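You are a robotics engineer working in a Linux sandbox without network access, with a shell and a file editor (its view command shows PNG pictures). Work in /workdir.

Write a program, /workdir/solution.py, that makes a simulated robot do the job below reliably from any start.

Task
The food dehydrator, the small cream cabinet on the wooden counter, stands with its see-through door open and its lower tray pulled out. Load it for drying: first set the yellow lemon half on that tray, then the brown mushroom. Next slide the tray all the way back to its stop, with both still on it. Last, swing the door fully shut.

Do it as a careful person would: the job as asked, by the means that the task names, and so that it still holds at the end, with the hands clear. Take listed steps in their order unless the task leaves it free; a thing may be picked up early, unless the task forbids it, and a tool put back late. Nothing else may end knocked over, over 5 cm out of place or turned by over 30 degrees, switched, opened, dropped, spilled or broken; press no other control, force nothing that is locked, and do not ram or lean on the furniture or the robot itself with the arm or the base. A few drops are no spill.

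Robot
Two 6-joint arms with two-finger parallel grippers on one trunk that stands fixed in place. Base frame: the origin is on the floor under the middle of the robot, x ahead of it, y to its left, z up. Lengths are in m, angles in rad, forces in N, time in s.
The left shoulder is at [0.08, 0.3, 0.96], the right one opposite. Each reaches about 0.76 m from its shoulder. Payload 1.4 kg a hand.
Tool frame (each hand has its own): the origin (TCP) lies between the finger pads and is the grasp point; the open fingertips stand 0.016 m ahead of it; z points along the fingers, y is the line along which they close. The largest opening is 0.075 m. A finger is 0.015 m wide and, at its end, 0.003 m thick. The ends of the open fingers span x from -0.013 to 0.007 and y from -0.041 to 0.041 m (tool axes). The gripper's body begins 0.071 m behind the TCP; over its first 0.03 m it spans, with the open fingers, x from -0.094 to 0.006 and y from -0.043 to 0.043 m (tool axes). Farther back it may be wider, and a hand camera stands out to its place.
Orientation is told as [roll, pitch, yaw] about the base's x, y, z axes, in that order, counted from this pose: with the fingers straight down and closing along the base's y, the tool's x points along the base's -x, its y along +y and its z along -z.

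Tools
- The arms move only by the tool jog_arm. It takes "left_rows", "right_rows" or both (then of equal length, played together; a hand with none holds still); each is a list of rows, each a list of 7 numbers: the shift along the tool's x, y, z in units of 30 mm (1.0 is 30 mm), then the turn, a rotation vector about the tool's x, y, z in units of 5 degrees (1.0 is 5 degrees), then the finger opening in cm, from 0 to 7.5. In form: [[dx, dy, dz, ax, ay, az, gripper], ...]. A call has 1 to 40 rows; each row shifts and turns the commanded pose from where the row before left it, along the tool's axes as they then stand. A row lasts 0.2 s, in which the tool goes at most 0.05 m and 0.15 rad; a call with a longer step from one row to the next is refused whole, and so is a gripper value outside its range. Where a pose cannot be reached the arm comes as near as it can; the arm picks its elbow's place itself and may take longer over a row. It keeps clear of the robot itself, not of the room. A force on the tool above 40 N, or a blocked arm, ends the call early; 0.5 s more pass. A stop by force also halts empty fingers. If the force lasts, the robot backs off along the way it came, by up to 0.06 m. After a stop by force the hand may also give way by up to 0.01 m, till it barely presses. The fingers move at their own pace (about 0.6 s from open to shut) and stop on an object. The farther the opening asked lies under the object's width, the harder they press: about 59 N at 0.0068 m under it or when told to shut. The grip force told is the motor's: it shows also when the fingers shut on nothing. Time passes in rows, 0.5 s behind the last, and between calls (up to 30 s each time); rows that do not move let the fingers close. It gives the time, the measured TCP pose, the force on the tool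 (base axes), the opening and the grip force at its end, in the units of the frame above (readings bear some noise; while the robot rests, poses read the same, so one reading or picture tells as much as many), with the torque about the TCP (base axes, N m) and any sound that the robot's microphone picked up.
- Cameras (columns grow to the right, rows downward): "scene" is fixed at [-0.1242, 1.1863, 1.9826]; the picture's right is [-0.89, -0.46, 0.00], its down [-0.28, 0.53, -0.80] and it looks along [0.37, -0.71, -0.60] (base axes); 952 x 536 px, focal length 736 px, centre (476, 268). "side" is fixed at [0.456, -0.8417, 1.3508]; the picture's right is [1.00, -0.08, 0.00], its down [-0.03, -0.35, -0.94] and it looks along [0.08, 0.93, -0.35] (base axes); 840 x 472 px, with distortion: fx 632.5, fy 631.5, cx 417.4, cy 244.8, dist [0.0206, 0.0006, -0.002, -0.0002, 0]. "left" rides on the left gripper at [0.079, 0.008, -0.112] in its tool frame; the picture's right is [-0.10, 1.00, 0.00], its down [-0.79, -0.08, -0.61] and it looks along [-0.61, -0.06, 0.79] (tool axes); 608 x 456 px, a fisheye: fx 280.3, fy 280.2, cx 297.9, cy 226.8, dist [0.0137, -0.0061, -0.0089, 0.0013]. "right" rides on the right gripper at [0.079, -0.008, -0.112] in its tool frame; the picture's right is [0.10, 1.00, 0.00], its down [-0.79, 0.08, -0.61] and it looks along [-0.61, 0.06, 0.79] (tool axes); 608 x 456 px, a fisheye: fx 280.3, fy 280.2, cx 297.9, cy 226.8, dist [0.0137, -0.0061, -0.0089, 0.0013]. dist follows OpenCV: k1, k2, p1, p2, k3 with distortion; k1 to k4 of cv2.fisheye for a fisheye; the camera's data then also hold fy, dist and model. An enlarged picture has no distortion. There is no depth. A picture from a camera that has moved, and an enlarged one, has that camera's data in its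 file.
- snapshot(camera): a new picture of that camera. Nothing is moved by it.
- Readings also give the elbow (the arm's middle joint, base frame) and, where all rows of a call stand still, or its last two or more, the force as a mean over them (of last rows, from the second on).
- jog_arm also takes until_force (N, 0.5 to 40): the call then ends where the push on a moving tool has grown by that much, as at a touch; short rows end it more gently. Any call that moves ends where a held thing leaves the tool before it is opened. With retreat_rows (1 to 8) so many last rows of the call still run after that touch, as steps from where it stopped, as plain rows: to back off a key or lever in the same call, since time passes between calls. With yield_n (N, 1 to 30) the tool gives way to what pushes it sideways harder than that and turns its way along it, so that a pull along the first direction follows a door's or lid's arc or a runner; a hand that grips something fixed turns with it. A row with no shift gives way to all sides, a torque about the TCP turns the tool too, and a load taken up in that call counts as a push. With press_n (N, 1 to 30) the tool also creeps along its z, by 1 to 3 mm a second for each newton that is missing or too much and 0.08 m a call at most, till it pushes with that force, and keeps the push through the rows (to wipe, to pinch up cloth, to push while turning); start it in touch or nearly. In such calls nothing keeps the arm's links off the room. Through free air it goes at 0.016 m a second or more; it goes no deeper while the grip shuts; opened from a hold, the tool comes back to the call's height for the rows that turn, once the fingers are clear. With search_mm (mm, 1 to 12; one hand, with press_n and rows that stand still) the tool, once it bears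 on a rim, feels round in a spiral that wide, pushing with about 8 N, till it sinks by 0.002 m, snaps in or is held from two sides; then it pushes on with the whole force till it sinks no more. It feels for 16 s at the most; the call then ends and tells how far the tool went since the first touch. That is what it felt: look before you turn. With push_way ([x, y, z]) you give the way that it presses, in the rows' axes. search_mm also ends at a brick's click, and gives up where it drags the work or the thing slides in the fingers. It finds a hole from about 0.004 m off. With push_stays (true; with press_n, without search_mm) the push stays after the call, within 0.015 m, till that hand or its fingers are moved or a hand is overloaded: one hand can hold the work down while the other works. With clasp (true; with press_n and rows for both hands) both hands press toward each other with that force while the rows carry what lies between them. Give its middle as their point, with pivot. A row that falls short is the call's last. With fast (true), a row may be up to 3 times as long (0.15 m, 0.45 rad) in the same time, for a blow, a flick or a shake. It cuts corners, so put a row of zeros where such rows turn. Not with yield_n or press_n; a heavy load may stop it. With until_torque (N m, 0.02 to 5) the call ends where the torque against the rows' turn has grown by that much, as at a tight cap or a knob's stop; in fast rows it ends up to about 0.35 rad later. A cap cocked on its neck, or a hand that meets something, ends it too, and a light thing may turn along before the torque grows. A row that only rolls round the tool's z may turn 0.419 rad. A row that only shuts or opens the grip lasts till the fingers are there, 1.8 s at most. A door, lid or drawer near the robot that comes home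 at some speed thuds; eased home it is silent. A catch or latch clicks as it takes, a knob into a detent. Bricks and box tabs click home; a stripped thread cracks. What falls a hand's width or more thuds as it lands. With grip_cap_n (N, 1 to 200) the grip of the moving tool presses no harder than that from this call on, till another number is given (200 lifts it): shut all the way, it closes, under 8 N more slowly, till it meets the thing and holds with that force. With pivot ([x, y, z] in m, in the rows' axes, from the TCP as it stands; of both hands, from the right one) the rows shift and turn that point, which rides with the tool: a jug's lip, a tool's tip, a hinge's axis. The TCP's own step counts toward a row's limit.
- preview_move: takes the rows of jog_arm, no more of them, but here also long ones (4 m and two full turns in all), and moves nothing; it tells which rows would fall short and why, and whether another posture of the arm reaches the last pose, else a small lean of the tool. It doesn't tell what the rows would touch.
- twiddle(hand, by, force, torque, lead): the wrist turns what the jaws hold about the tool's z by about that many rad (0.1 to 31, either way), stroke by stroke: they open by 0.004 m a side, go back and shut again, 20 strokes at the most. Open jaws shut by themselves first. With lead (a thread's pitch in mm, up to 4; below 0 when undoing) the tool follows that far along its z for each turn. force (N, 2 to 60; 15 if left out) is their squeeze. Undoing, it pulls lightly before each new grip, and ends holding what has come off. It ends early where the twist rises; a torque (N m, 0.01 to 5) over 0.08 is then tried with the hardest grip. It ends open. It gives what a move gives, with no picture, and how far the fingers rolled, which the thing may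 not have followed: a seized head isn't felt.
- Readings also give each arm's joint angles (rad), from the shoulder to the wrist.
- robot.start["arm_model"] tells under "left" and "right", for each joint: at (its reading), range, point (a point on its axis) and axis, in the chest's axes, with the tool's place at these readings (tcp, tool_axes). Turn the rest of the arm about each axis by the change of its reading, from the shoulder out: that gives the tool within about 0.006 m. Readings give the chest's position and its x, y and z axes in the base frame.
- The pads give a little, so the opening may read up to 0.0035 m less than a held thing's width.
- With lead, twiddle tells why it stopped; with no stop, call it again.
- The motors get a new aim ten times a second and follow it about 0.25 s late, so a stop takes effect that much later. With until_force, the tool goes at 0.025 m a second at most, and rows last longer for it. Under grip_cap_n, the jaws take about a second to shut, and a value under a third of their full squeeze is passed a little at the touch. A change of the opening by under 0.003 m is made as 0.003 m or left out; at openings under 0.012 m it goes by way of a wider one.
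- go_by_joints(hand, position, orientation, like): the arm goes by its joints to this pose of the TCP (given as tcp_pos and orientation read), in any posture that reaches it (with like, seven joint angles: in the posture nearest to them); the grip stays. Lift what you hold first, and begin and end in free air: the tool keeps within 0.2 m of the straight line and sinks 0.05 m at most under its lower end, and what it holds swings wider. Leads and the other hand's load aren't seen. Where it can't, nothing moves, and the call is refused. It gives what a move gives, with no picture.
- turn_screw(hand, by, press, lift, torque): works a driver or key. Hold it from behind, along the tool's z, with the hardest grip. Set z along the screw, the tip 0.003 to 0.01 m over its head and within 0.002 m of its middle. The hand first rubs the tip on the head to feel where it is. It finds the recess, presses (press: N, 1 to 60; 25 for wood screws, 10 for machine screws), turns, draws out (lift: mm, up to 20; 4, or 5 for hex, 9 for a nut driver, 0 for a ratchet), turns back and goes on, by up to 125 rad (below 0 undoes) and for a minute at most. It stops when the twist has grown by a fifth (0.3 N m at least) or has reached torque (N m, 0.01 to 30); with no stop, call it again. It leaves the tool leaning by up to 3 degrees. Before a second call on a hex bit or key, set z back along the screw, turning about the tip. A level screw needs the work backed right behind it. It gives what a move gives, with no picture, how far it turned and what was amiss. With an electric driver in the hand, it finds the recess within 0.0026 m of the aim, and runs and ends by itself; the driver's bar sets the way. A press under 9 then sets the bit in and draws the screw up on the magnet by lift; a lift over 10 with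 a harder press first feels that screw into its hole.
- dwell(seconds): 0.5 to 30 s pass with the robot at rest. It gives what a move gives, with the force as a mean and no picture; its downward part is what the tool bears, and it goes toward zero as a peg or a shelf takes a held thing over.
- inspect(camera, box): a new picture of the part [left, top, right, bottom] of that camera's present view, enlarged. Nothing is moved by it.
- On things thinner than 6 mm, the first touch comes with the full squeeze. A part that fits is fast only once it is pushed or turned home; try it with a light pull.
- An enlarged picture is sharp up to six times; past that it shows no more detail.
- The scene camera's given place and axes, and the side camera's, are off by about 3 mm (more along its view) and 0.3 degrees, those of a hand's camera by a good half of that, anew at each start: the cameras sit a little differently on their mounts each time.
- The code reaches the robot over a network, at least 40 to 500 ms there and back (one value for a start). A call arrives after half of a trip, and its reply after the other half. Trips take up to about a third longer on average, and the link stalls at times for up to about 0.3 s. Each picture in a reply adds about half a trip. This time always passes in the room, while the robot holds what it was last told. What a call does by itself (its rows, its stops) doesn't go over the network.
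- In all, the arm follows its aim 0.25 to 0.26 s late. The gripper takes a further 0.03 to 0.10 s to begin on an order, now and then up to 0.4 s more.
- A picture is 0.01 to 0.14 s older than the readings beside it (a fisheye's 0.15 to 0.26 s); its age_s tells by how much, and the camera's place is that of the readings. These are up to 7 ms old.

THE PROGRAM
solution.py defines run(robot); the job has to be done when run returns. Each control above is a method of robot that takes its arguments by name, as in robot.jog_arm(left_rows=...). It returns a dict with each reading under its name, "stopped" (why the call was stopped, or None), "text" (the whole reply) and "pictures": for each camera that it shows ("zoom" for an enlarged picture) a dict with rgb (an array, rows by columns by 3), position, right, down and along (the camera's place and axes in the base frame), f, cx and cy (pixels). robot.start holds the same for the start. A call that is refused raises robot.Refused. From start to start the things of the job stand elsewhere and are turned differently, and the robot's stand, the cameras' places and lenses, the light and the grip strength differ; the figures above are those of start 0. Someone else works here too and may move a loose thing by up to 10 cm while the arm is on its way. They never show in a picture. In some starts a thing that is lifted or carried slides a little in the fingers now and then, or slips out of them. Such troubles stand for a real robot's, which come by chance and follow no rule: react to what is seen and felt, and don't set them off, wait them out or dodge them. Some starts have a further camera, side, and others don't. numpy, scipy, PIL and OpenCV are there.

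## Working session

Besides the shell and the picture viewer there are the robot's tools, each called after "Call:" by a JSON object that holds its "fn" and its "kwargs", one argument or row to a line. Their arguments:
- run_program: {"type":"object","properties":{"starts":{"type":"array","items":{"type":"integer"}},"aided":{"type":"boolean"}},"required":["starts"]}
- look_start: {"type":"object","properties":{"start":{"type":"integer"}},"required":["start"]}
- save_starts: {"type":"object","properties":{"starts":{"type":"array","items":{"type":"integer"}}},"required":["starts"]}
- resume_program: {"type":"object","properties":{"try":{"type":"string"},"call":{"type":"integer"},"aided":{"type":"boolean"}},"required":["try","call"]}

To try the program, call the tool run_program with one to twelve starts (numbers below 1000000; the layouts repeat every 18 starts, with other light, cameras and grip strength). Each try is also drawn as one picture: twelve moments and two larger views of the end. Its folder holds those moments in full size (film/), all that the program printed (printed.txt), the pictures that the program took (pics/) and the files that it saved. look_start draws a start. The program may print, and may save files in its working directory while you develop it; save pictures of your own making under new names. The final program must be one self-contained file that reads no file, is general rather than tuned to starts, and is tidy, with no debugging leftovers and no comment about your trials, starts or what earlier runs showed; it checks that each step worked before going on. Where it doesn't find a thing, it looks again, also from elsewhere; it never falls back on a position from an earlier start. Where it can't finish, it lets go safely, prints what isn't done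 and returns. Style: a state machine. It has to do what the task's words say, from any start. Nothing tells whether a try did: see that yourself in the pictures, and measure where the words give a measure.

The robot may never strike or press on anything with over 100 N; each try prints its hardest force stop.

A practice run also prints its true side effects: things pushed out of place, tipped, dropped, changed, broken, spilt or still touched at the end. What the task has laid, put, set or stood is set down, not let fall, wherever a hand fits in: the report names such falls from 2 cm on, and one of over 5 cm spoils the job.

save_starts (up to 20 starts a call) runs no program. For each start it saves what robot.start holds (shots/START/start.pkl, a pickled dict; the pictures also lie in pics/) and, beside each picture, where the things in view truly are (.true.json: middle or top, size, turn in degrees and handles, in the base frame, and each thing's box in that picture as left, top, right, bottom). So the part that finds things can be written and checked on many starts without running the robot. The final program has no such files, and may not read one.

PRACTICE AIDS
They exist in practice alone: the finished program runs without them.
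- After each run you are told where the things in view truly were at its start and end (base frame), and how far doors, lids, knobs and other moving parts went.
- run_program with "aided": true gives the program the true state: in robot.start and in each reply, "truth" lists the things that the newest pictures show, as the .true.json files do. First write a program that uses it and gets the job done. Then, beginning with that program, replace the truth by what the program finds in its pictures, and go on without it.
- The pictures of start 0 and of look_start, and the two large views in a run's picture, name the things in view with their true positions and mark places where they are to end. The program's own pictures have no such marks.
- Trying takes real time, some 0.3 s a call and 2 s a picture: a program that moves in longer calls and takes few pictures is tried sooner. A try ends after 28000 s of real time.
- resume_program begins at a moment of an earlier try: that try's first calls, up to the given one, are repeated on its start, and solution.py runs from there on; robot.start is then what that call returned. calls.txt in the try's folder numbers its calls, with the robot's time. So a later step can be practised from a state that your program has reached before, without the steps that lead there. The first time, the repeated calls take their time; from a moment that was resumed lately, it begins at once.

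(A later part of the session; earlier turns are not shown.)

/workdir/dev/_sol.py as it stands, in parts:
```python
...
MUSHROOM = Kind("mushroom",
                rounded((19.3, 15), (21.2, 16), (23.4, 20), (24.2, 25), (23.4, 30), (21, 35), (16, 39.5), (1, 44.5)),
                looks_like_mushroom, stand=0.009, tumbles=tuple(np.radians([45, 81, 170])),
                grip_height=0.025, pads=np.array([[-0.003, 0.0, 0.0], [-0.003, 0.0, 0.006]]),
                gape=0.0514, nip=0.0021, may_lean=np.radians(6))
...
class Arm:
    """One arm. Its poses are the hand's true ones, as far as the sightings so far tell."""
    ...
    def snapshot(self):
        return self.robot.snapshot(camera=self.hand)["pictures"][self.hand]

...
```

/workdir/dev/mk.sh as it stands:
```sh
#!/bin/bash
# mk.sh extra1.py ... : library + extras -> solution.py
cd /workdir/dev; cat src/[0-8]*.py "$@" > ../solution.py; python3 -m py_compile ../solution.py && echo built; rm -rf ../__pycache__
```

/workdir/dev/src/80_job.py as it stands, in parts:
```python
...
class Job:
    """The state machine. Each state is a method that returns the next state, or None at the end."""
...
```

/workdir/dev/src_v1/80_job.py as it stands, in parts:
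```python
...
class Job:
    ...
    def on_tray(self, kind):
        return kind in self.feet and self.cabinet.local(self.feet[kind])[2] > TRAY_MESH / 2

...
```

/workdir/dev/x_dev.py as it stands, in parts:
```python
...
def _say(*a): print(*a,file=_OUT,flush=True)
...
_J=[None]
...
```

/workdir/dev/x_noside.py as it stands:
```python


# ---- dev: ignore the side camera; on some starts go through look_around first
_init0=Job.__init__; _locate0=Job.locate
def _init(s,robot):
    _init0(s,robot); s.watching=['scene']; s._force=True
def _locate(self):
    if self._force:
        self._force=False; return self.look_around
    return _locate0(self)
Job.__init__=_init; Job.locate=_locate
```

View /tmp/m.png

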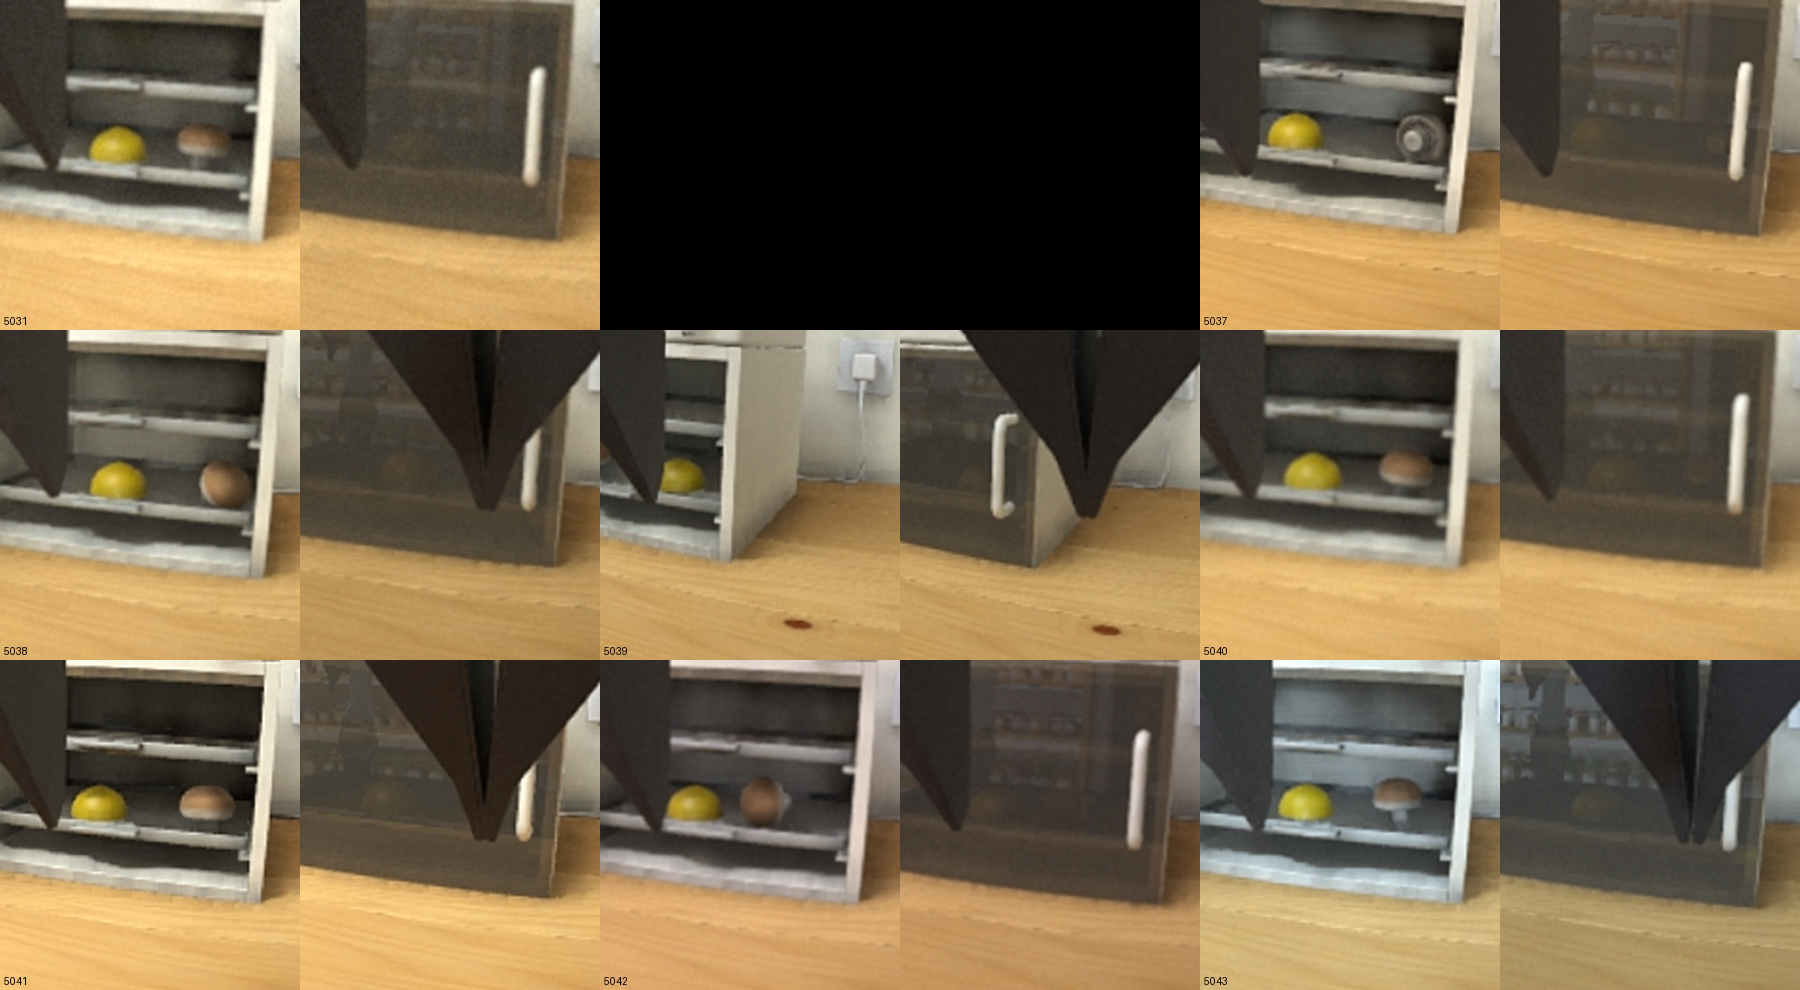

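```bash
cd /workdir/dev; for s in 5037 5038 5042; do echo == $s; awk '/^set_down/{n++} n>=2' ../runs/067_start$s/dev.txt | sed -n '1,/^swing_door/p' | cut -c1-150 | grep -v "sight_cab\|find_cans" | head -48; done
```

```text
== 5037
set_down t=107.4 mt None spot [-96. -84.  43.] [23.8 50.3] merit 21 held [-10.8   1.6   6.7]
    spot_food #49 mushroom [-77.6 -72.3  93.5] tilt 1 [19.5 11.4  4.4] 
    follow #50 r at [-125.1  -99.4   78.9] [23.7 50.4] miss [ 0.7  2.3 -1.2] F [8.4 5.2 1.6] w 48.0 f 1.0
    follow #51 r at [-126.  -102.5   71.6] [24.  50.3] miss [-0.2 -0.8 -0.5] F [11.4  5.1  1.4] w 48.0 f 1.3
    follow #52 r at [-125.6 -100.1   68.4] [23.8 50.7] miss [0.2 1.6 3.4] F [0.5 0.1 2.1] w 48.0 f 1.9
    follow #53 r at [-123.4 -101.5   67.8] [23.7 51.2] miss [2.5 0.2 2.7] F [-3.  -1.1  0.5] w 48.0 f 1.0
    open_to #54 64.0 w 64.0 f 0.0
    follow #55 r at [-124.4 -103.    87.5] [23.9 50.4] miss [ 1.4 -1.3 -4.6] F [-1.1  0.6 -2.4] w 64.0 f 0.1
survey t=117.4 mt None
    follow #56 r at [-280.2 -121.   137.9] [ 4.6 44. ] miss [-0.2 -1.  -2.1] F [4.4 2.2 1.4] w 64.0 f 0.0
    find_tray #58 160 true None
    find_food #58 lemon half [-74.9  31.1  58.5] tilt 0 score 1.02 
    find_food #58 mushroom [-122.4  -94.7   65.6] tilt 0 score 0.82 
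push_tray t=123.2 mt None
    open_to #59 5.0 w 5.0 f 0.1
    follow #60 r at [-192.6  -67.3   48.2] [14.9 82.3] miss [ 1.3 -0.3  0.9] F [-0.4 -0.2  2.1] w 5.0 f 0.0
    follow #62 r at [-175.6  -66.    48.1] [15.1 82.1] miss [0.3 1.  0.9] F [-3.  -1.5  1.4] w 5.0 f 0.1
    follow #63 r at [-165.   -66.4   47.7] [14.9 82. ] miss [-0.2  0.6  0.5] F [-3.4 -2.1  2.6] w 5.0 f 0.1
    follow #65 r at [-149.2  -67.4   44.8] [14.4 81.9] miss [-3.3 -0.4 -2.4] F [-8.6 -3.2  2.3] w 5.0 f 0.1
    follow #66 r at [-137.3  -67.3   44.7] [14.4 81.8] miss [-3.5 -0.3 -2.6] F [-8.7 -1.4  4.1] w 5.0 f 0.0
    follow #67 r at [-77.7 -67.5  45.6] [14.7 82. ] miss [-3.9 -0.5 -1.6] F [-9.5 -2.6  1.6] w 4.7 f 0.1
    follow #68 r at [ -5.2 -67.4  46.8] [14.5 82.1] miss [-3.4 -0.4 -0.5] F [-11.2  -3.8   1. ] w 4.7 f 0.1
    follow #69 r at [ -2.9 -67.4  46.5] [14.6 82. ] miss [-3.1 -0.4 -0.8] F [-11.4  -3.5   1.8] w 4.7 f 0.0
    follow #70 r at [ -1.5 -67.5  46.6] [14.5 82. ] miss [-2.8 -0.5 -0.7] F [-10.9  -2.9   2. ] w 4.7 f 0.0
    follow #71 r at [ -0.5 -67.6  46.6] [14.6 81.9] miss [-3.  -0.6 -0.6] F [-11.4  -3.8   1.6] w 4.7 f 0.1
    follow #72 r at [  0.9 -67.8  46.6] [14.6 81.9] miss [-2.8 -0.8 -0.6] F [-11.   -3.6   1.1] w 4.7 f 0.1
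    follow #73 r at [  2.2 -67.5  46.8] [14.6 82.1] miss [-2.7 -0.5 -0.4] F [-11.1  -2.5   1.5] w 4.7 f 0.0
    follow #74 r at [  3.7 -67.5  46.8] [14.6 82.2] miss [-2.4 -0.5 -0.4] F [-11.6  -4.1   2.2] w 4.7 f 0.0
    follow #75 r at [  4.9 -67.5  46.5] [14.6 82.1] miss [-2.5 -0.5 -0.7] F [-11.4  -3.6   1.9] w 5.0 f 0.0
    follow #76 r at [  6.5 -67.5  46.8] [14.6 82.2] miss [-2.1 -0.5 -0.4] F [-11.2  -3.5   1.3] w 4.7 f 0.0
    follow #77 r at [  8.4 -67.7  46.9] [14.6 82.1] miss [-1.3 -0.7 -0.3] F [-10.9  -3.3   2. ] w 4.7 f 0.1
    follow #78 r at [  8.7 -67.7  46.8] [14.6 82.2] miss [-2.3 -0.7 -0.4] F [-11.3  -3.9   2.2] w 5.0 f 0.0
    follow #79 r at [  9.  -67.5  46.7] [14.6 82.2] miss [-3.1 -0.5 -0.5] F [-14.3  -4.5   1.8] w 4.7 f 0.1
    follow #80 r at [  9.6 -67.3  46.5] [13.9 81.9] miss [-3.8 -0.3 -0.7] F [-22.3  -6.5   3.3] w 4.7 f 0.0
    press #80 reached 3.4
    follow #81 r at [-48.7 -72.5  38.7] [15.2 81.6] miss [ 1.7 -5.5 -8.5] F [ 5.1  2.4 -2.6] w 5.0 f 0.1
    follow #82 r at [-51.4 -66.6  46.2] [14.8 81.9] miss [-1.   0.4 -1.1] F [-1.1 -0.4 -1.7] w 5.0 f 0.1
    open_to #83 75.0 w 75.0 f 0.0
    follow #84 r at [-279.5 -119.7  142.1] [ 5.6 44.7] miss [0.5 0.3 2.1] F [ 0.2 -0.6  0.5] w 75.0 f 0.1
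locate t=200.7 mt None
    find_door #87 108.0 true None
survey t=200.7 mt None
    find_tray #89 0 true None
    find_food #89 lemon half [96.4 36.2 57.5] tilt 0 score 0.89 
    find_food #89 mushroom [ 162.4 -164.    22.2] tilt 0 score 0.14 
look_again t=200.7 mt None
    follow #90 r at [-301.2 -402.8  170.5] [14.5 39.5] miss [-1.2 -2.8  0.5] F [-3.3  2.5 -3.8] w 75.0 f 0.1
locate t=212.9 mt None
== 5038
set_down t=117.1 mt None spot [-96. -84.  43.] [18.  57.5] merit 21 held [-4.7  0.5 -0.5]
    spot_food #51 mushroom None  
    follow #52 r at [-97.8 -84.4  79.1] [18.  56.8] miss [ 0.1  0.8 -5.4] F [6.6 2.3 1.9] w 48.1 f 1.4
    follow #53 r at [-97.7 -85.6  70.1] [18.  56.7] miss [ 0.2 -0.5 -6.4] F [ 4.8  2.  -0.3] w 48.1 f 1.5
    follow #54 r at [-96.7 -83.5  69.6] [18.1 57.7] miss [1.2 1.6 0.1] F [7.6 2.3 1. ] w 48.1 f 1.8
    open_to #55 64.0 w 64.2 f 0.0
    follow #56 r at [-96.9 -83.4  96.3] [17.9 58.1] miss [ 1.   1.8 -0.2] F [-5.6 -1.1 -2.8] w 64.2 f 0.1
survey t=126.2 mt None
    follow #57 r at [-278.4 -118.8  142. ] [ 5.4 45.1] miss [1.6 1.2 2. ] F [-0.4 -2.3 -0.7] w 64.2 f 0.1
    find_tray #59 160 true None
    find_food #59 lemon half [-77.7  11.5  59.5] tilt 0 score 1.00 
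    find_food #59 mushroom [-92.9 -79.3  66.8] tilt 0 score 0.89 
push_tray t=132.3 mt None
    open_to #60 5.0 w 5.7 f 0.1
    follow #61 r at [-194.4  -68.4   46.5] [14.9 81.5] miss [-0.5 -1.4 -0.7] F [-1.4 -0.3  2.1] w 5.7 f 0.0
    follow #63 r at [-176.9  -66.8   49. ] [15.1 82.3] miss [-1.1  0.2  1.8] F [-3.7 -1.8  1.6] w 5.7 f 0.1
    follow #64 r at [-166.9  -67.1   46.9] [15.1 82.3] miss [-2.  -0.1 -0.4] F [-6.4 -2.9  2.7] w 5.7 f 0.0
    follow #66 r at [-147.6  -67.3   48.9] [14.9 82.1] miss [-1.7 -0.3  1.7] F [-7.4 -3.   1.4] w 5.7 f 0.1
    follow #67 r at [-135.9  -67.3   49.2] [15.  82.1] miss [-2.  -0.3  2. ] F [-8.4 -2.4  1.4] w 5.7 f 0.1
    follow #68 r at [-74.5 -67.   50. ] [14.9 81.9] miss [-0.7 -0.   2.8] F [-7.7 -1.4  1.3] w 5.7 f 0.0
    follow #69 r at [ -3.8 -67.   50.6] [15.1 81.9] miss [-2.  -0.   3.4] F [-11.2  -2.5   1.2] w 5.7 f 0.0
    follow #70 r at [ -0.9 -66.9  50.4] [15.1 82. ] miss [-1.1  0.1  3.2] F [-10.7  -2.9   1.1] w 5.7 f 0.0
    follow #71 r at [  1.  -66.7  50.7] [15.1 82. ] miss [-0.3  0.3  3.5] F [-10.9  -3.    1.7] w 5.7 f 0.1
    follow #72 r at [  1.5 -66.7  50.7] [15.1 82. ] miss [-1.   0.3  3.5] F [-11.   -3.2   0.8] w 5.7 f 0.0
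    follow #73 r at [  1.9 -66.9  50.6] [15.1 82. ] miss [-1.8  0.1  3.4] F [-11.7  -3.6   0.6] w 5.7 f 0.0
    follow #74 r at [  2.7 -66.7  50.6] [15.1 81.9] miss [-2.3  0.3  3.4] F [-15.   -3.7   2.2] w 5.6 f 0.0
    press #74 reached -3.5
    follow #75 r at [-56.4 -72.6  44.3] [14.9 81.7] miss [ 0.9 -5.6 -2.9] F [ 4.9  2.2 -1.6] w 5.7 f 0.1
    open_to #76 75.0 w 74.8 f 0.1
    follow #77 r at [-279.5 -117.9  143.9] [ 5.4 44.7] miss [0.5 2.1 3.9] F [ 0.3  0.  -1.5] w 74.8 f 0.1
locate t=200.7 mt None
    find_door #80 107.0 true None
survey t=200.7 mt None
    find_tray #82 -2 true None
    find_food #82 lemon half [86.4 14.2 58. ] tilt 0 score 0.95 
    find_food #82 mushroom [ 57.8 -96.4  64.8] tilt 45 score 0.84 
swing_door t=200.7 mt None
== 5042
set_down t=113.2 mt None spot [-62.  -65.3  43. ] [24.  57.8] merit 24 held [-11.6   0.3   4.5]
    spot_food #47 mushroom None  
    follow #48 r at [-70.6 -71.1  73.8] [24.2 57.3] miss [ 0.5 -1.5 -7.6] F [-3.4 -1.5 -2.2] w 48.8 f 1.3
    follow #49 r at [-71.2 -68.7  72. ] [24.  57.6] miss [-0.2  0.9 -1.3] F [5.5 1.9 0.3] w 48.8 f 0.4
    follow #50 r at [-69.8 -69.8  66.1] [23.9 58.3] miss [ 1.2 -0.2 -0.2] F [ 0.5  0.2 -0.3] w 48.8 f 1.3
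    open_to #51 64.0 w 63.6 f 0.1
    follow #52 r at [-70.2 -70.2  90.6] [24.2 57.9] miss [ 0.8 -0.5 -2.8] F [-5.8 -1.7 -2.5] w 63.6 f 0.0
survey t=121.4 mt None
    follow #53 r at [-280.2 -119.9  138.5] [ 5.3 44.5] miss [-0.2  0.1 -1.5] F [ 0.4 -0.8 -1. ] w 63.6 f 0.0
    find_tray #55 160 true None
    find_food #55 lemon half [-74.4  32.9  59. ] tilt 0 score 1.01 
    find_food #55 mushroom [-66.2 -63.5  66.3] tilt 0 score 0.80 
push_tray t=127.4 mt None
    open_to #56 5.0 w 4.4 f 0.0
    follow #57 r at [-193.8  -66.3   47.5] [15.  81.7] miss [0.  0.7 0.3] F [0.4 0.2 1.6] w 4.4 f 0.1
    follow #59 r at [-175.5  -67.5   48.8] [15.  82.5] miss [ 0.4 -0.5  1.5] F [-2.8 -1.3  1.7] w 4.4 f 0.1
    follow #60 r at [-164.3  -67.4   47.4] [15.  82.6] miss [ 0.6 -0.4  0.2] F [-3.6 -1.8  1.5] w 4.4 f 0.0
    follow #62 r at [-147.7  -66.9   47.1] [14.7 82.9] miss [-1.8  0.1 -0.1] F [-6.9 -2.9  1.8] w 4.4 f 0.1
    follow #63 r at [-134.   -67.2   47.1] [14.8 82.9] miss [-0.2 -0.2 -0.1] F [-6.8 -2.2  0.8] w 4.4 f 0.4
    follow #64 r at [-74.2 -67.4  47.5] [14.5 83. ] miss [-0.3 -0.4  0.2] F [-7.3 -3.2  2.2] w 4.4 f 0.1
    follow #65 r at [ -2.6 -67.5  47.9] [14.3 82.8] miss [-0.8 -0.5  0.7] F [-9.2 -3.5  1. ] w 4.4 f 0.1
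    follow #66 r at [ -0.9 -67.7  48. ] [14.3 82.9] miss [-1.  -0.7  0.7] F [-8.8 -4.5  1.3] w 4.4 f 0.0
    ! 67 {'heard': 'thud'}
    follow #67 r at [  0.8 -67.6  48. ] [14.3 83. ] miss [-0.5 -0.6  0.7] F [-9.4 -3.1  1.5] w 4.4 f 0.1
    follow #68 r at [  1.7 -67.6  47.9] [14.3 82.9] miss [-0.9 -0.6  0.6] F [-11.9  -4.6   2.1] w 4.4 f 0.0
    follow #69 r at [  2.  -67.5  47.8] [14.2 82.8] miss [-1.8 -0.5  0.6] F [-15.7  -5.7   1.8] w 4.4 f 0.0
    follow #70 r at [  2.2 -67.4  47.8] [13.9 82.7] miss [-2.7 -0.4  0.6] F [-18.2  -6.2   2.6] w 4.4 f 0.1
    press #70 reached -3.9
    follow #71 r at [-56.7 -68.8  40. ] [15.1 82.1] miss [ 1.1 -1.8 -7.2] F [ 5.3  2.8 -2.1] w 4.4 f 0.1
    open_to #72 75.0 w 74.7 f 0.1
    follow #73 r at [-280.5 -119.7  141.3] [ 5.2 44.5] miss [-0.5  0.3  1.3] F [-2.1 -1.8 -0.8] w 74.7 f 0.0
locate t=193.9 mt None
    find_door #76 108.0 true None
survey t=193.9 mt None
    find_tray #78 0 true None
    find_food #78 lemon half [89.8 35.9 58.3] tilt 0 score 0.91 
    find_food #78 mushroom [ 67.2 -42.2  66. ] tilt 81 score 0.82 
swing_door t=193.9 mt None
```

```bash
cd /workdir/dev; cat x_tip.py; cat x_moved.py; sed -n 55,80p ../runs/067_start5038/calls.txt | cut -c1-150
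```

```text
import numpy as np
D=np.array([0.836,-0.407,2.85]); D/=np.linalg.norm(D)
def show(robot,tag):
    r=robot.snapshot(camera="right")
    T={t["name"]:t for t in r["truth"]}
    m=T.get("mushroom",{}); l=T.get("lemon half",{}); now=T.get("lower dehydrator tray",{}).get("now")
    print(tag,round((m["centre"][0]+now-0.749)*1000,1),m["centre"][1],m.get("tilt"),m.get("yaw"),round(now*1000,1),end=' | ')
    return m.get("tilt"),now
def go(robot,mm,n):
    return robot.jog_arm(right_rows=[[*map(float,D*mm/30),0,0,0,0.5]]*n)
def rows(robot,L):
    return robot.jog_arm(right_rows=[[*map(float,D*mm/30),0,0,0,0.5] for mm in L])
def run(robot):
    rows(robot,[1]*7+[0.5]*16); t,now=show(robot,"touch")
    for k in range(2):
        rows(robot,[3]*7); t,now=show(robot,"glide")
        if t>20: return
    rows(robot,[6]*4); t,now=show(robot,"fast")
    if t>20: return
    for v in (0.5,0.5,1,1,1,1.5,1.5,1.5,2,2,2,2.5,2.5,3,3,3):
        go(robot,-3,4); go(robot,v,int(round(16/v))); t,now=show(robot,f"v{v}")
        if t>20 or now<0.02: return

_init0=Job.__init__
def _init(s,robot):
    _init0(s,robot); s.cabinet=Cabinet(np.array([0.67,0.08,0.9]),0.0,0.0,0.0); s.tray_in=True; s.on_tray=dict.fromkeys(FOOD,True); s.lookout=1; s.cans=[]
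Job.__init__=_init
_wrap(G,'refine_cabinet',lambda r,*a:f'{_mm(r[0].origin)} {np.degrees(r[0].yaw):.1f} share {r[2]:.2f}')
55 124.0 s jog_arm
56 126.2 s jog_arm
57 132.3 s jog_arm
58 132.6 s snapshot
59 133.5 s inspect
60 140.1 s jog_arm
61 147.4 s jog_arm
62 147.7 s snapshot
63 150.5 s jog_arm
64 152.1 s jog_arm
65 160.9 s jog_arm
66 166.5 s jog_arm
67 168.2 s jog_arm
68 173.2 s jog_arm
69 179.2 s jog_arm
70 181.5 s jog_arm
71 183.3 s jog_arm
72 185.1 s jog_arm
73 186.9 s jog_arm
74 188.6 s jog_arm
75 190.8 s jog_arm
76 192.4 s jog_arm
77 200.7 s jog_arm
78 201.0 s snapshot
79 201.4 s snapshot
80 201.9 s inspect
```

```bash
cd /workdir/dev; cat > x_tip2.py <<'EOF'

_f1=Arm.follow
def _f2(a,P,st):
    _f1(a,P,st)
    if _J[0].on_tray[MUSHROOM]:
        m0=dict(_TRUTH.get('mushroom',{}))
        a.robot.snapshot(camera='right')
        m=_TRUTH.get('mushroom',{}); _say('        TILT',m0.get('tilt'),m.get('tilt'),m.get('centre'),_TRUTH.get("lower dehydrator tray",{}).get("now"))
Arm.follow=_f2
Job.swing_door=lambda self:None
EOF
./mk.sh x_dev.py x_tip2.py
```

```text
built
```

Call:
{"fn": "resume_program", "kwargs": {
  "try": "067_start5038",
  "call": 57,
  "aided": true
}}

```text
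start 5038: the program ran to its end; ended at 220 s after 45 calls; force stops 0; side effects: none; picture: runs/068_start5038/film.png
truly, at the start (base frame, m): lemon half middle [0.594, -0.238, 0.915], turned -14.0 degrees; lower dehydrator tray mesh top [0.74, -0.02, 0.943], turned -90.0 degrees; mushroom middle [0.624, -0.394, 0.922], turned -92.0 degrees; lower dehydrator tray middle [0.737, -0.02, 0.943], slid to 0.16 (shut 0.0, open 0.17); dehydrator door middle [0.626, 0.161, 1.0], turned to 108.0 degrees (shut 0.0, open 110.0); tumble dryer start button middle [0.551, 0.365, 0.76], slid to -0.0 (shut 0.0, open 0.002); tumble dryer power button middle [0.551, 0.47, 0.76], slid to -0.0 (shut 0.0, open 0.002); empty ginger ale can middle [0.65, -0.522, 0.944], turned -90.0 degrees; tumble dryer program dial middle [0.543, 0.625, 0.776], turned to 0.0 degrees (shut 0.0, open 315.0); empty lemonade can middle [0.66, -0.607, 0.944], turned -90.0 degrees
truly, at the end (base frame, m): lemon half middle [0.852, -0.009, 0.959], turned 4.0 degrees; mushroom middle [0.836, -0.1, 0.966], turned -63.0 degrees; lower dehydrator tray middle [0.897, -0.02, 0.943], slid to 0.0 (shut 0.0, open 0.17); dehydrator door middle [0.626, 0.161, 1.0], turned to 108.0 degrees (shut 0.0, open 110.0); tumble dryer start button middle [0.551, 0.365, 0.76], slid to -0.0 (shut 0.0, open 0.002); tumble dryer power button middle [0.551, 0.47, 0.76], slid to -0.0 (shut 0.0, open 0.002); dehydrator dial middle [0.759, -0.11, 1.13], turned to 0.0 degrees (shut 0.0, open 180.0); tumble dryer program dial middle [0.543, 0.625, 0.776], turned to 0.0 degrees (shut 0.0, open 315.0); upper dehydrator tray middle [0.897, -0.02, 1.018], slid to 0.0 (shut 0.0, open 0.17); empty ginger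 ale can middle [0.65, -0.522, 0.944], turned -90.0 degrees; food dehydrator middle [0.9, -0.02, 1.03], turned -90.0 degrees
truly, parts that move: lower dehydrator tray slides from 0 (shut) to 170 (open) mm: 160 at the start, -0 to 160 on the way, 0 at the end; dehydrator door turns from 0 (shut) to 110 (open) degrees: 108 at the start, 108 to 108 on the way, 108 at the end; tumble dryer start button slides from 0 (shut) to 2 (open) mm: -0 at the start, -0 to -0 on the way, -0 at the end; tumble dryer power button slides from 0 (shut) to 2 (open) mm: -0 at the start, -0 to -0 on the way, -0 at the end; tumble dryer program dial turns from 0 (shut) to 315 (open) degrees: 0 at the start, 0 to 0 on the way, 0 at the end; dehydrator dial turns from 0 (shut) to 180 (open) degrees: 0 at the start, 0 to 0 on the way, 0 at the end; upper dehydrator tray slides from 0 (shut) to 170 (open) mm: 0 at the start, 0 to 0 on the way, 0 at the end; charger switch turns from -7 (shut) to 7 (open) degrees: -7 at the start, -7 to -7 on the way, -7 at the end
```

```bash
cd /workdir/dev; sed -n '/^push_tray/,$p' ../runs/068_start5038/dev.txt | cut -c1-130 | grep -v "sight_cab\|find_cans"
```

```text
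push_tray t=143.6 mt 0
    open_to #9 5.0 w 5.7 f 0.0
    follow #10 r at [-195.2  -68.1   44.6] [15.  81.6] miss [-1.3 -1.1 -2.6] F [-3.3 -1.8  1.8] w 5.7 f 0.2
        TILT 0 0 [0.676, -0.1, 0.966] 0.1599
    follow #13 r at [-174.8  -65.7   50. ] [14.7 82.1] miss [1.  1.3 2.8] F [-3.7 -1.5  1.1] w 5.7 f 0.0
        TILT 0 0 [0.676, -0.1, 0.966] 0.1599
    follow #15 r at [-163.   -67.9   47.8] [14.9 82.3] miss [ 1.8 -0.9  0.6] F [-3.6 -1.9  2.3] w 5.7 f 0.0
        TILT 0 0 [0.676, -0.1, 0.966] 0.1599
    follow #18 r at [-145.3  -66.7   47.4] [15.  82.8] miss [0.5 0.3 0.2] F [-6.7 -1.3  1.7] w 5.7 f 0.0
        TILT 0 0 [0.688, -0.1, 0.966] 0.1479
    follow #20 r at [-133.1  -66.8   47.4] [14.9 82.8] miss [0.8 0.2 0.2] F [-6.8 -1.7  2.3] w 5.7 f 0.0
        TILT 0 0 [0.7, -0.1, 0.966] 0.1355
    follow #22 r at [-71.8 -66.6  48.3] [15.  82.6] miss [2.1 0.4 1.1] F [-8.6 -1.3  2. ] w 5.7 f 0.1
        TILT 0 0 [0.762, -0.1, 0.966] 0.0742
    follow #24 r at [  0.1 -66.3  49.6] [14.9 82.3] miss [1.9 0.7 2.4] F [-11.3  -3.8   1.8] w 5.7 f 0.0
        TILT 0 0 [0.833, -0.1, 0.966] 0.0024
    follow #26 r at [  1.8 -66.1  49.5] [15.  82.6] miss [1.6 0.9 2.3] F [-9.  -1.8  1.8] w 5.7 f 0.0
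        TILT 0 0 [0.835, -0.1, 0.966] 0.0006
    follow #28 r at [  3.  -66.   49.5] [14.9 82.6] miss [1.6 1.  2.3] F [-13.5  -4.5   2.1] w 5.7 f 0.1
        TILT 0 0 [0.836, -0.1, 0.966] -0.0
    follow #30 r at [  3.1 -66.   49.5] [14.8 82.4] miss [0.6 1.  2.3] F [-17.5  -4.8   2.2] w 5.7 f 0.1
        TILT 0 0 [0.836, -0.1, 0.966] -0.0
    press #31 reached -3.0
    follow #32 r at [-53.6 -70.9  40.2] [15.  81.6] miss [ 3.3 -3.9 -7. ] F [ 7.9  2.5 -2.5] w 5.7 f 0.1
        TILT 0 0 [0.836, -0.1, 0.966] 0.0
    open_to #34 75.0 w 74.8 f 0.1
    follow #35 r at [-279.8 -118.4  141.1] [ 5.2 44.3] miss [0.2 1.6 1.1] F [1.3 0.1 1. ] w 74.8 f 0.1
        TILT 0 0 [0.836, -0.1, 0.966] 0.0
locate t=215.2 mt 0
    find_door #40 108.0 true 108.0
survey t=215.2 mt 0
    find_tray #43 -2 true 0.0
    find_food #43 lemon half [94.8 13.6 57.2] tilt 0 score 0.95 true [82. 11. 59.] tilt 0
    find_food #43 mushroom [ 72.7 -80.2  65.2] tilt 0 score 0.84 true [ 66. -80.  66.] tilt 0
swing_door t=215.2 mt 0
end 215.2
```

```bash
cd /workdir/dev; ./mk.sh x_dev.py x_noside.py
```

```text
built
```

Call:
{"fn": "run_program", "kwargs": {
  "starts": [5036]
}}

```text
start 5036: the program ran to its end; ended at 258 s after 99 calls; force stops 0; side effects: none; picture: runs/069_start5036/film.png
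truly, at the start (base frame, m): lemon half middle [0.534, -0.305, 0.915], turned -155.0 degrees; lower dehydrator tray mesh top [0.69, 0.03, 0.943], turned -90.0 degrees; mushroom middle [0.653, -0.359, 0.922], turned -173.0 degrees; lower dehydrator tray middle [0.687, 0.03, 0.943], slid to 0.16 (shut 0.0, open 0.17); dehydrator door middle [0.576, 0.211, 1.0], turned to 108.0 degrees (shut 0.0, open 110.0); tumble dryer start button middle [0.501, 0.415, 0.76], slid to -0.0 (shut 0.0, open 0.002); empty ginger ale can middle [0.6, -0.486, 0.944], turned -90.0 degrees; empty lemonade can middle [0.61, -0.571, 0.944], turned -90.0 degrees; tumble dryer power button middle [0.501, 0.52, 0.76], slid to -0.0 (shut 0.0, open 0.002); rechargeable battery middle [0.68, -0.701, 0.907], turned -90.0 degrees; rechargeable battery middle [0.692, -0.741, 0.907], turned -81.0 degrees; tumble dryer program dial middle [0.493, 0.675, 0.776], turned to 0.0 degrees (shut 0.0, open 315.0); rechargeable battery middle [0.68, -0.781, 0.907], turned -72.0 degrees
truly, at the end (base frame, m): lemon half middle [0.803, 0.061, 0.959], turned -123.0 degrees; mushroom middle [0.763, -0.063, 0.966], turned -143.0 degrees; lower dehydrator tray middle [0.847, 0.03, 0.943], slid to 0.0 (shut 0.0, open 0.17); dehydrator door middle [0.714, 0.025, 1.0], turned to 0.0 degrees (shut 0.0, open 110.0); dehydrator dial middle [0.709, -0.06, 1.13], turned to 0.0 degrees (shut 0.0, open 180.0); tumble dryer start button middle [0.501, 0.415, 0.76], slid to -0.0 (shut 0.0, open 0.002); upper dehydrator tray middle [0.847, 0.03, 1.018], slid to 0.0 (shut 0.0, open 0.17); tumble dryer power button middle [0.501, 0.52, 0.76], slid to -0.0 (shut 0.0, open 0.002); food dehydrator middle [0.85, 0.03, 1.03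], turned -90.0 degrees; empty ginger ale can middle [0.6, -0.486, 0.944], turned -90.0 degrees
truly, parts that move: lower dehydrator tray slides from 0 (shut) to 170 (open) mm: 160 at the start, -0 to 160 on the way, 0 at the end; dehydrator door turns from 0 (shut) to 110 (open) degrees: 108 at the start, 0 to 108 on the way, 0 at the end; tumble dryer start button slides from 0 (shut) to 2 (open) mm: -0 at the start, -0 to -0 on the way, -0 at the end; tumble dryer power button slides from 0 (shut) to 2 (open) mm: -0 at the start, -0 to -0 on the way, -0 at the end; tumble dryer program dial turns from 0 (shut) to 315 (open) degrees: 0 at the start, 0 to 0 on the way, 0 at the end; dehydrator dial turns from 0 (shut) to 180 (open) degrees: 0 at the start, 0 to 0 on the way, 0 at the end; upper dehydrator tray slides from 0 (shut) to 170 (open) mm: 0 at the start, 0 to 0 on the way, 0 at the end; charger switch turns from -7 (shut) to 7 (open) degrees: -7 at the start, -7 to -7 on the way, -7 at the end
```

```bash
cd /workdir/dev; ./mk.sh; rm -rf src_v7; cp -r src src_v7; cp ../solution.py solution_v7_clean.py
python3 - <<'EOF'
import ast,re,collections
s=open('/workdir/solution.py').read(); t=ast.parse(s)
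print(len(s.splitlines()),'lines; longest',max(map(len,s.splitlines())))
words=collections.Counter(re.findall(r'[A-Za-z_]\w*',s))
defs=set()
for n in ast.walk(t):
    if isinstance(n,(ast.FunctionDef,ast.ClassDef)): defs.add(n.name)
    if isinstance(n,ast.Name) and isinstance(n.ctx,ast.Store): defs.add(n.id)
    if isinstance(n,ast.Attribute) and isinstance(n.ctx,ast.Store): defs.add(n.attr)
    if isinstance(n,ast.alias): defs.add(n.asname or n.name)
    if isinstance(n,ast.arg): defs.add(n.arg)
print('used once:',[d for d in defs if words[d]<2])
for f in ast.walk(t):
    if isinstance(f,ast.FunctionDef):
        st={n.id for n in ast.walk(f) if isinstance(n,ast.Name) and isinstance(n.ctx,ast.Store)}|{a.arg for a in f.args.args}
        ld={n.id for n in ast.walk(f) if isinstance(n,ast.Name) and isinstance(n.ctx,ast.Load)}
        u=st-ld-{'_','self','cls'}
        if u: print(f.name,u)
EOF
grep -n -i "truth\|open(\|pickle\|debug\|TODO\|trial\|start [0-9]\|earlier run\|print(" ../solution.py
```

```text
built
1740 lines; longest 120
used once: ['_redness']
looks_like_metal {'_redness'}
1426:                print(trouble)
1584:            print(f"no way to take the {self.kind.name}")
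1663:            print(trouble)
1736:        print("Not done:", ", ".join(step for step, done in steps.items() if not done))
```

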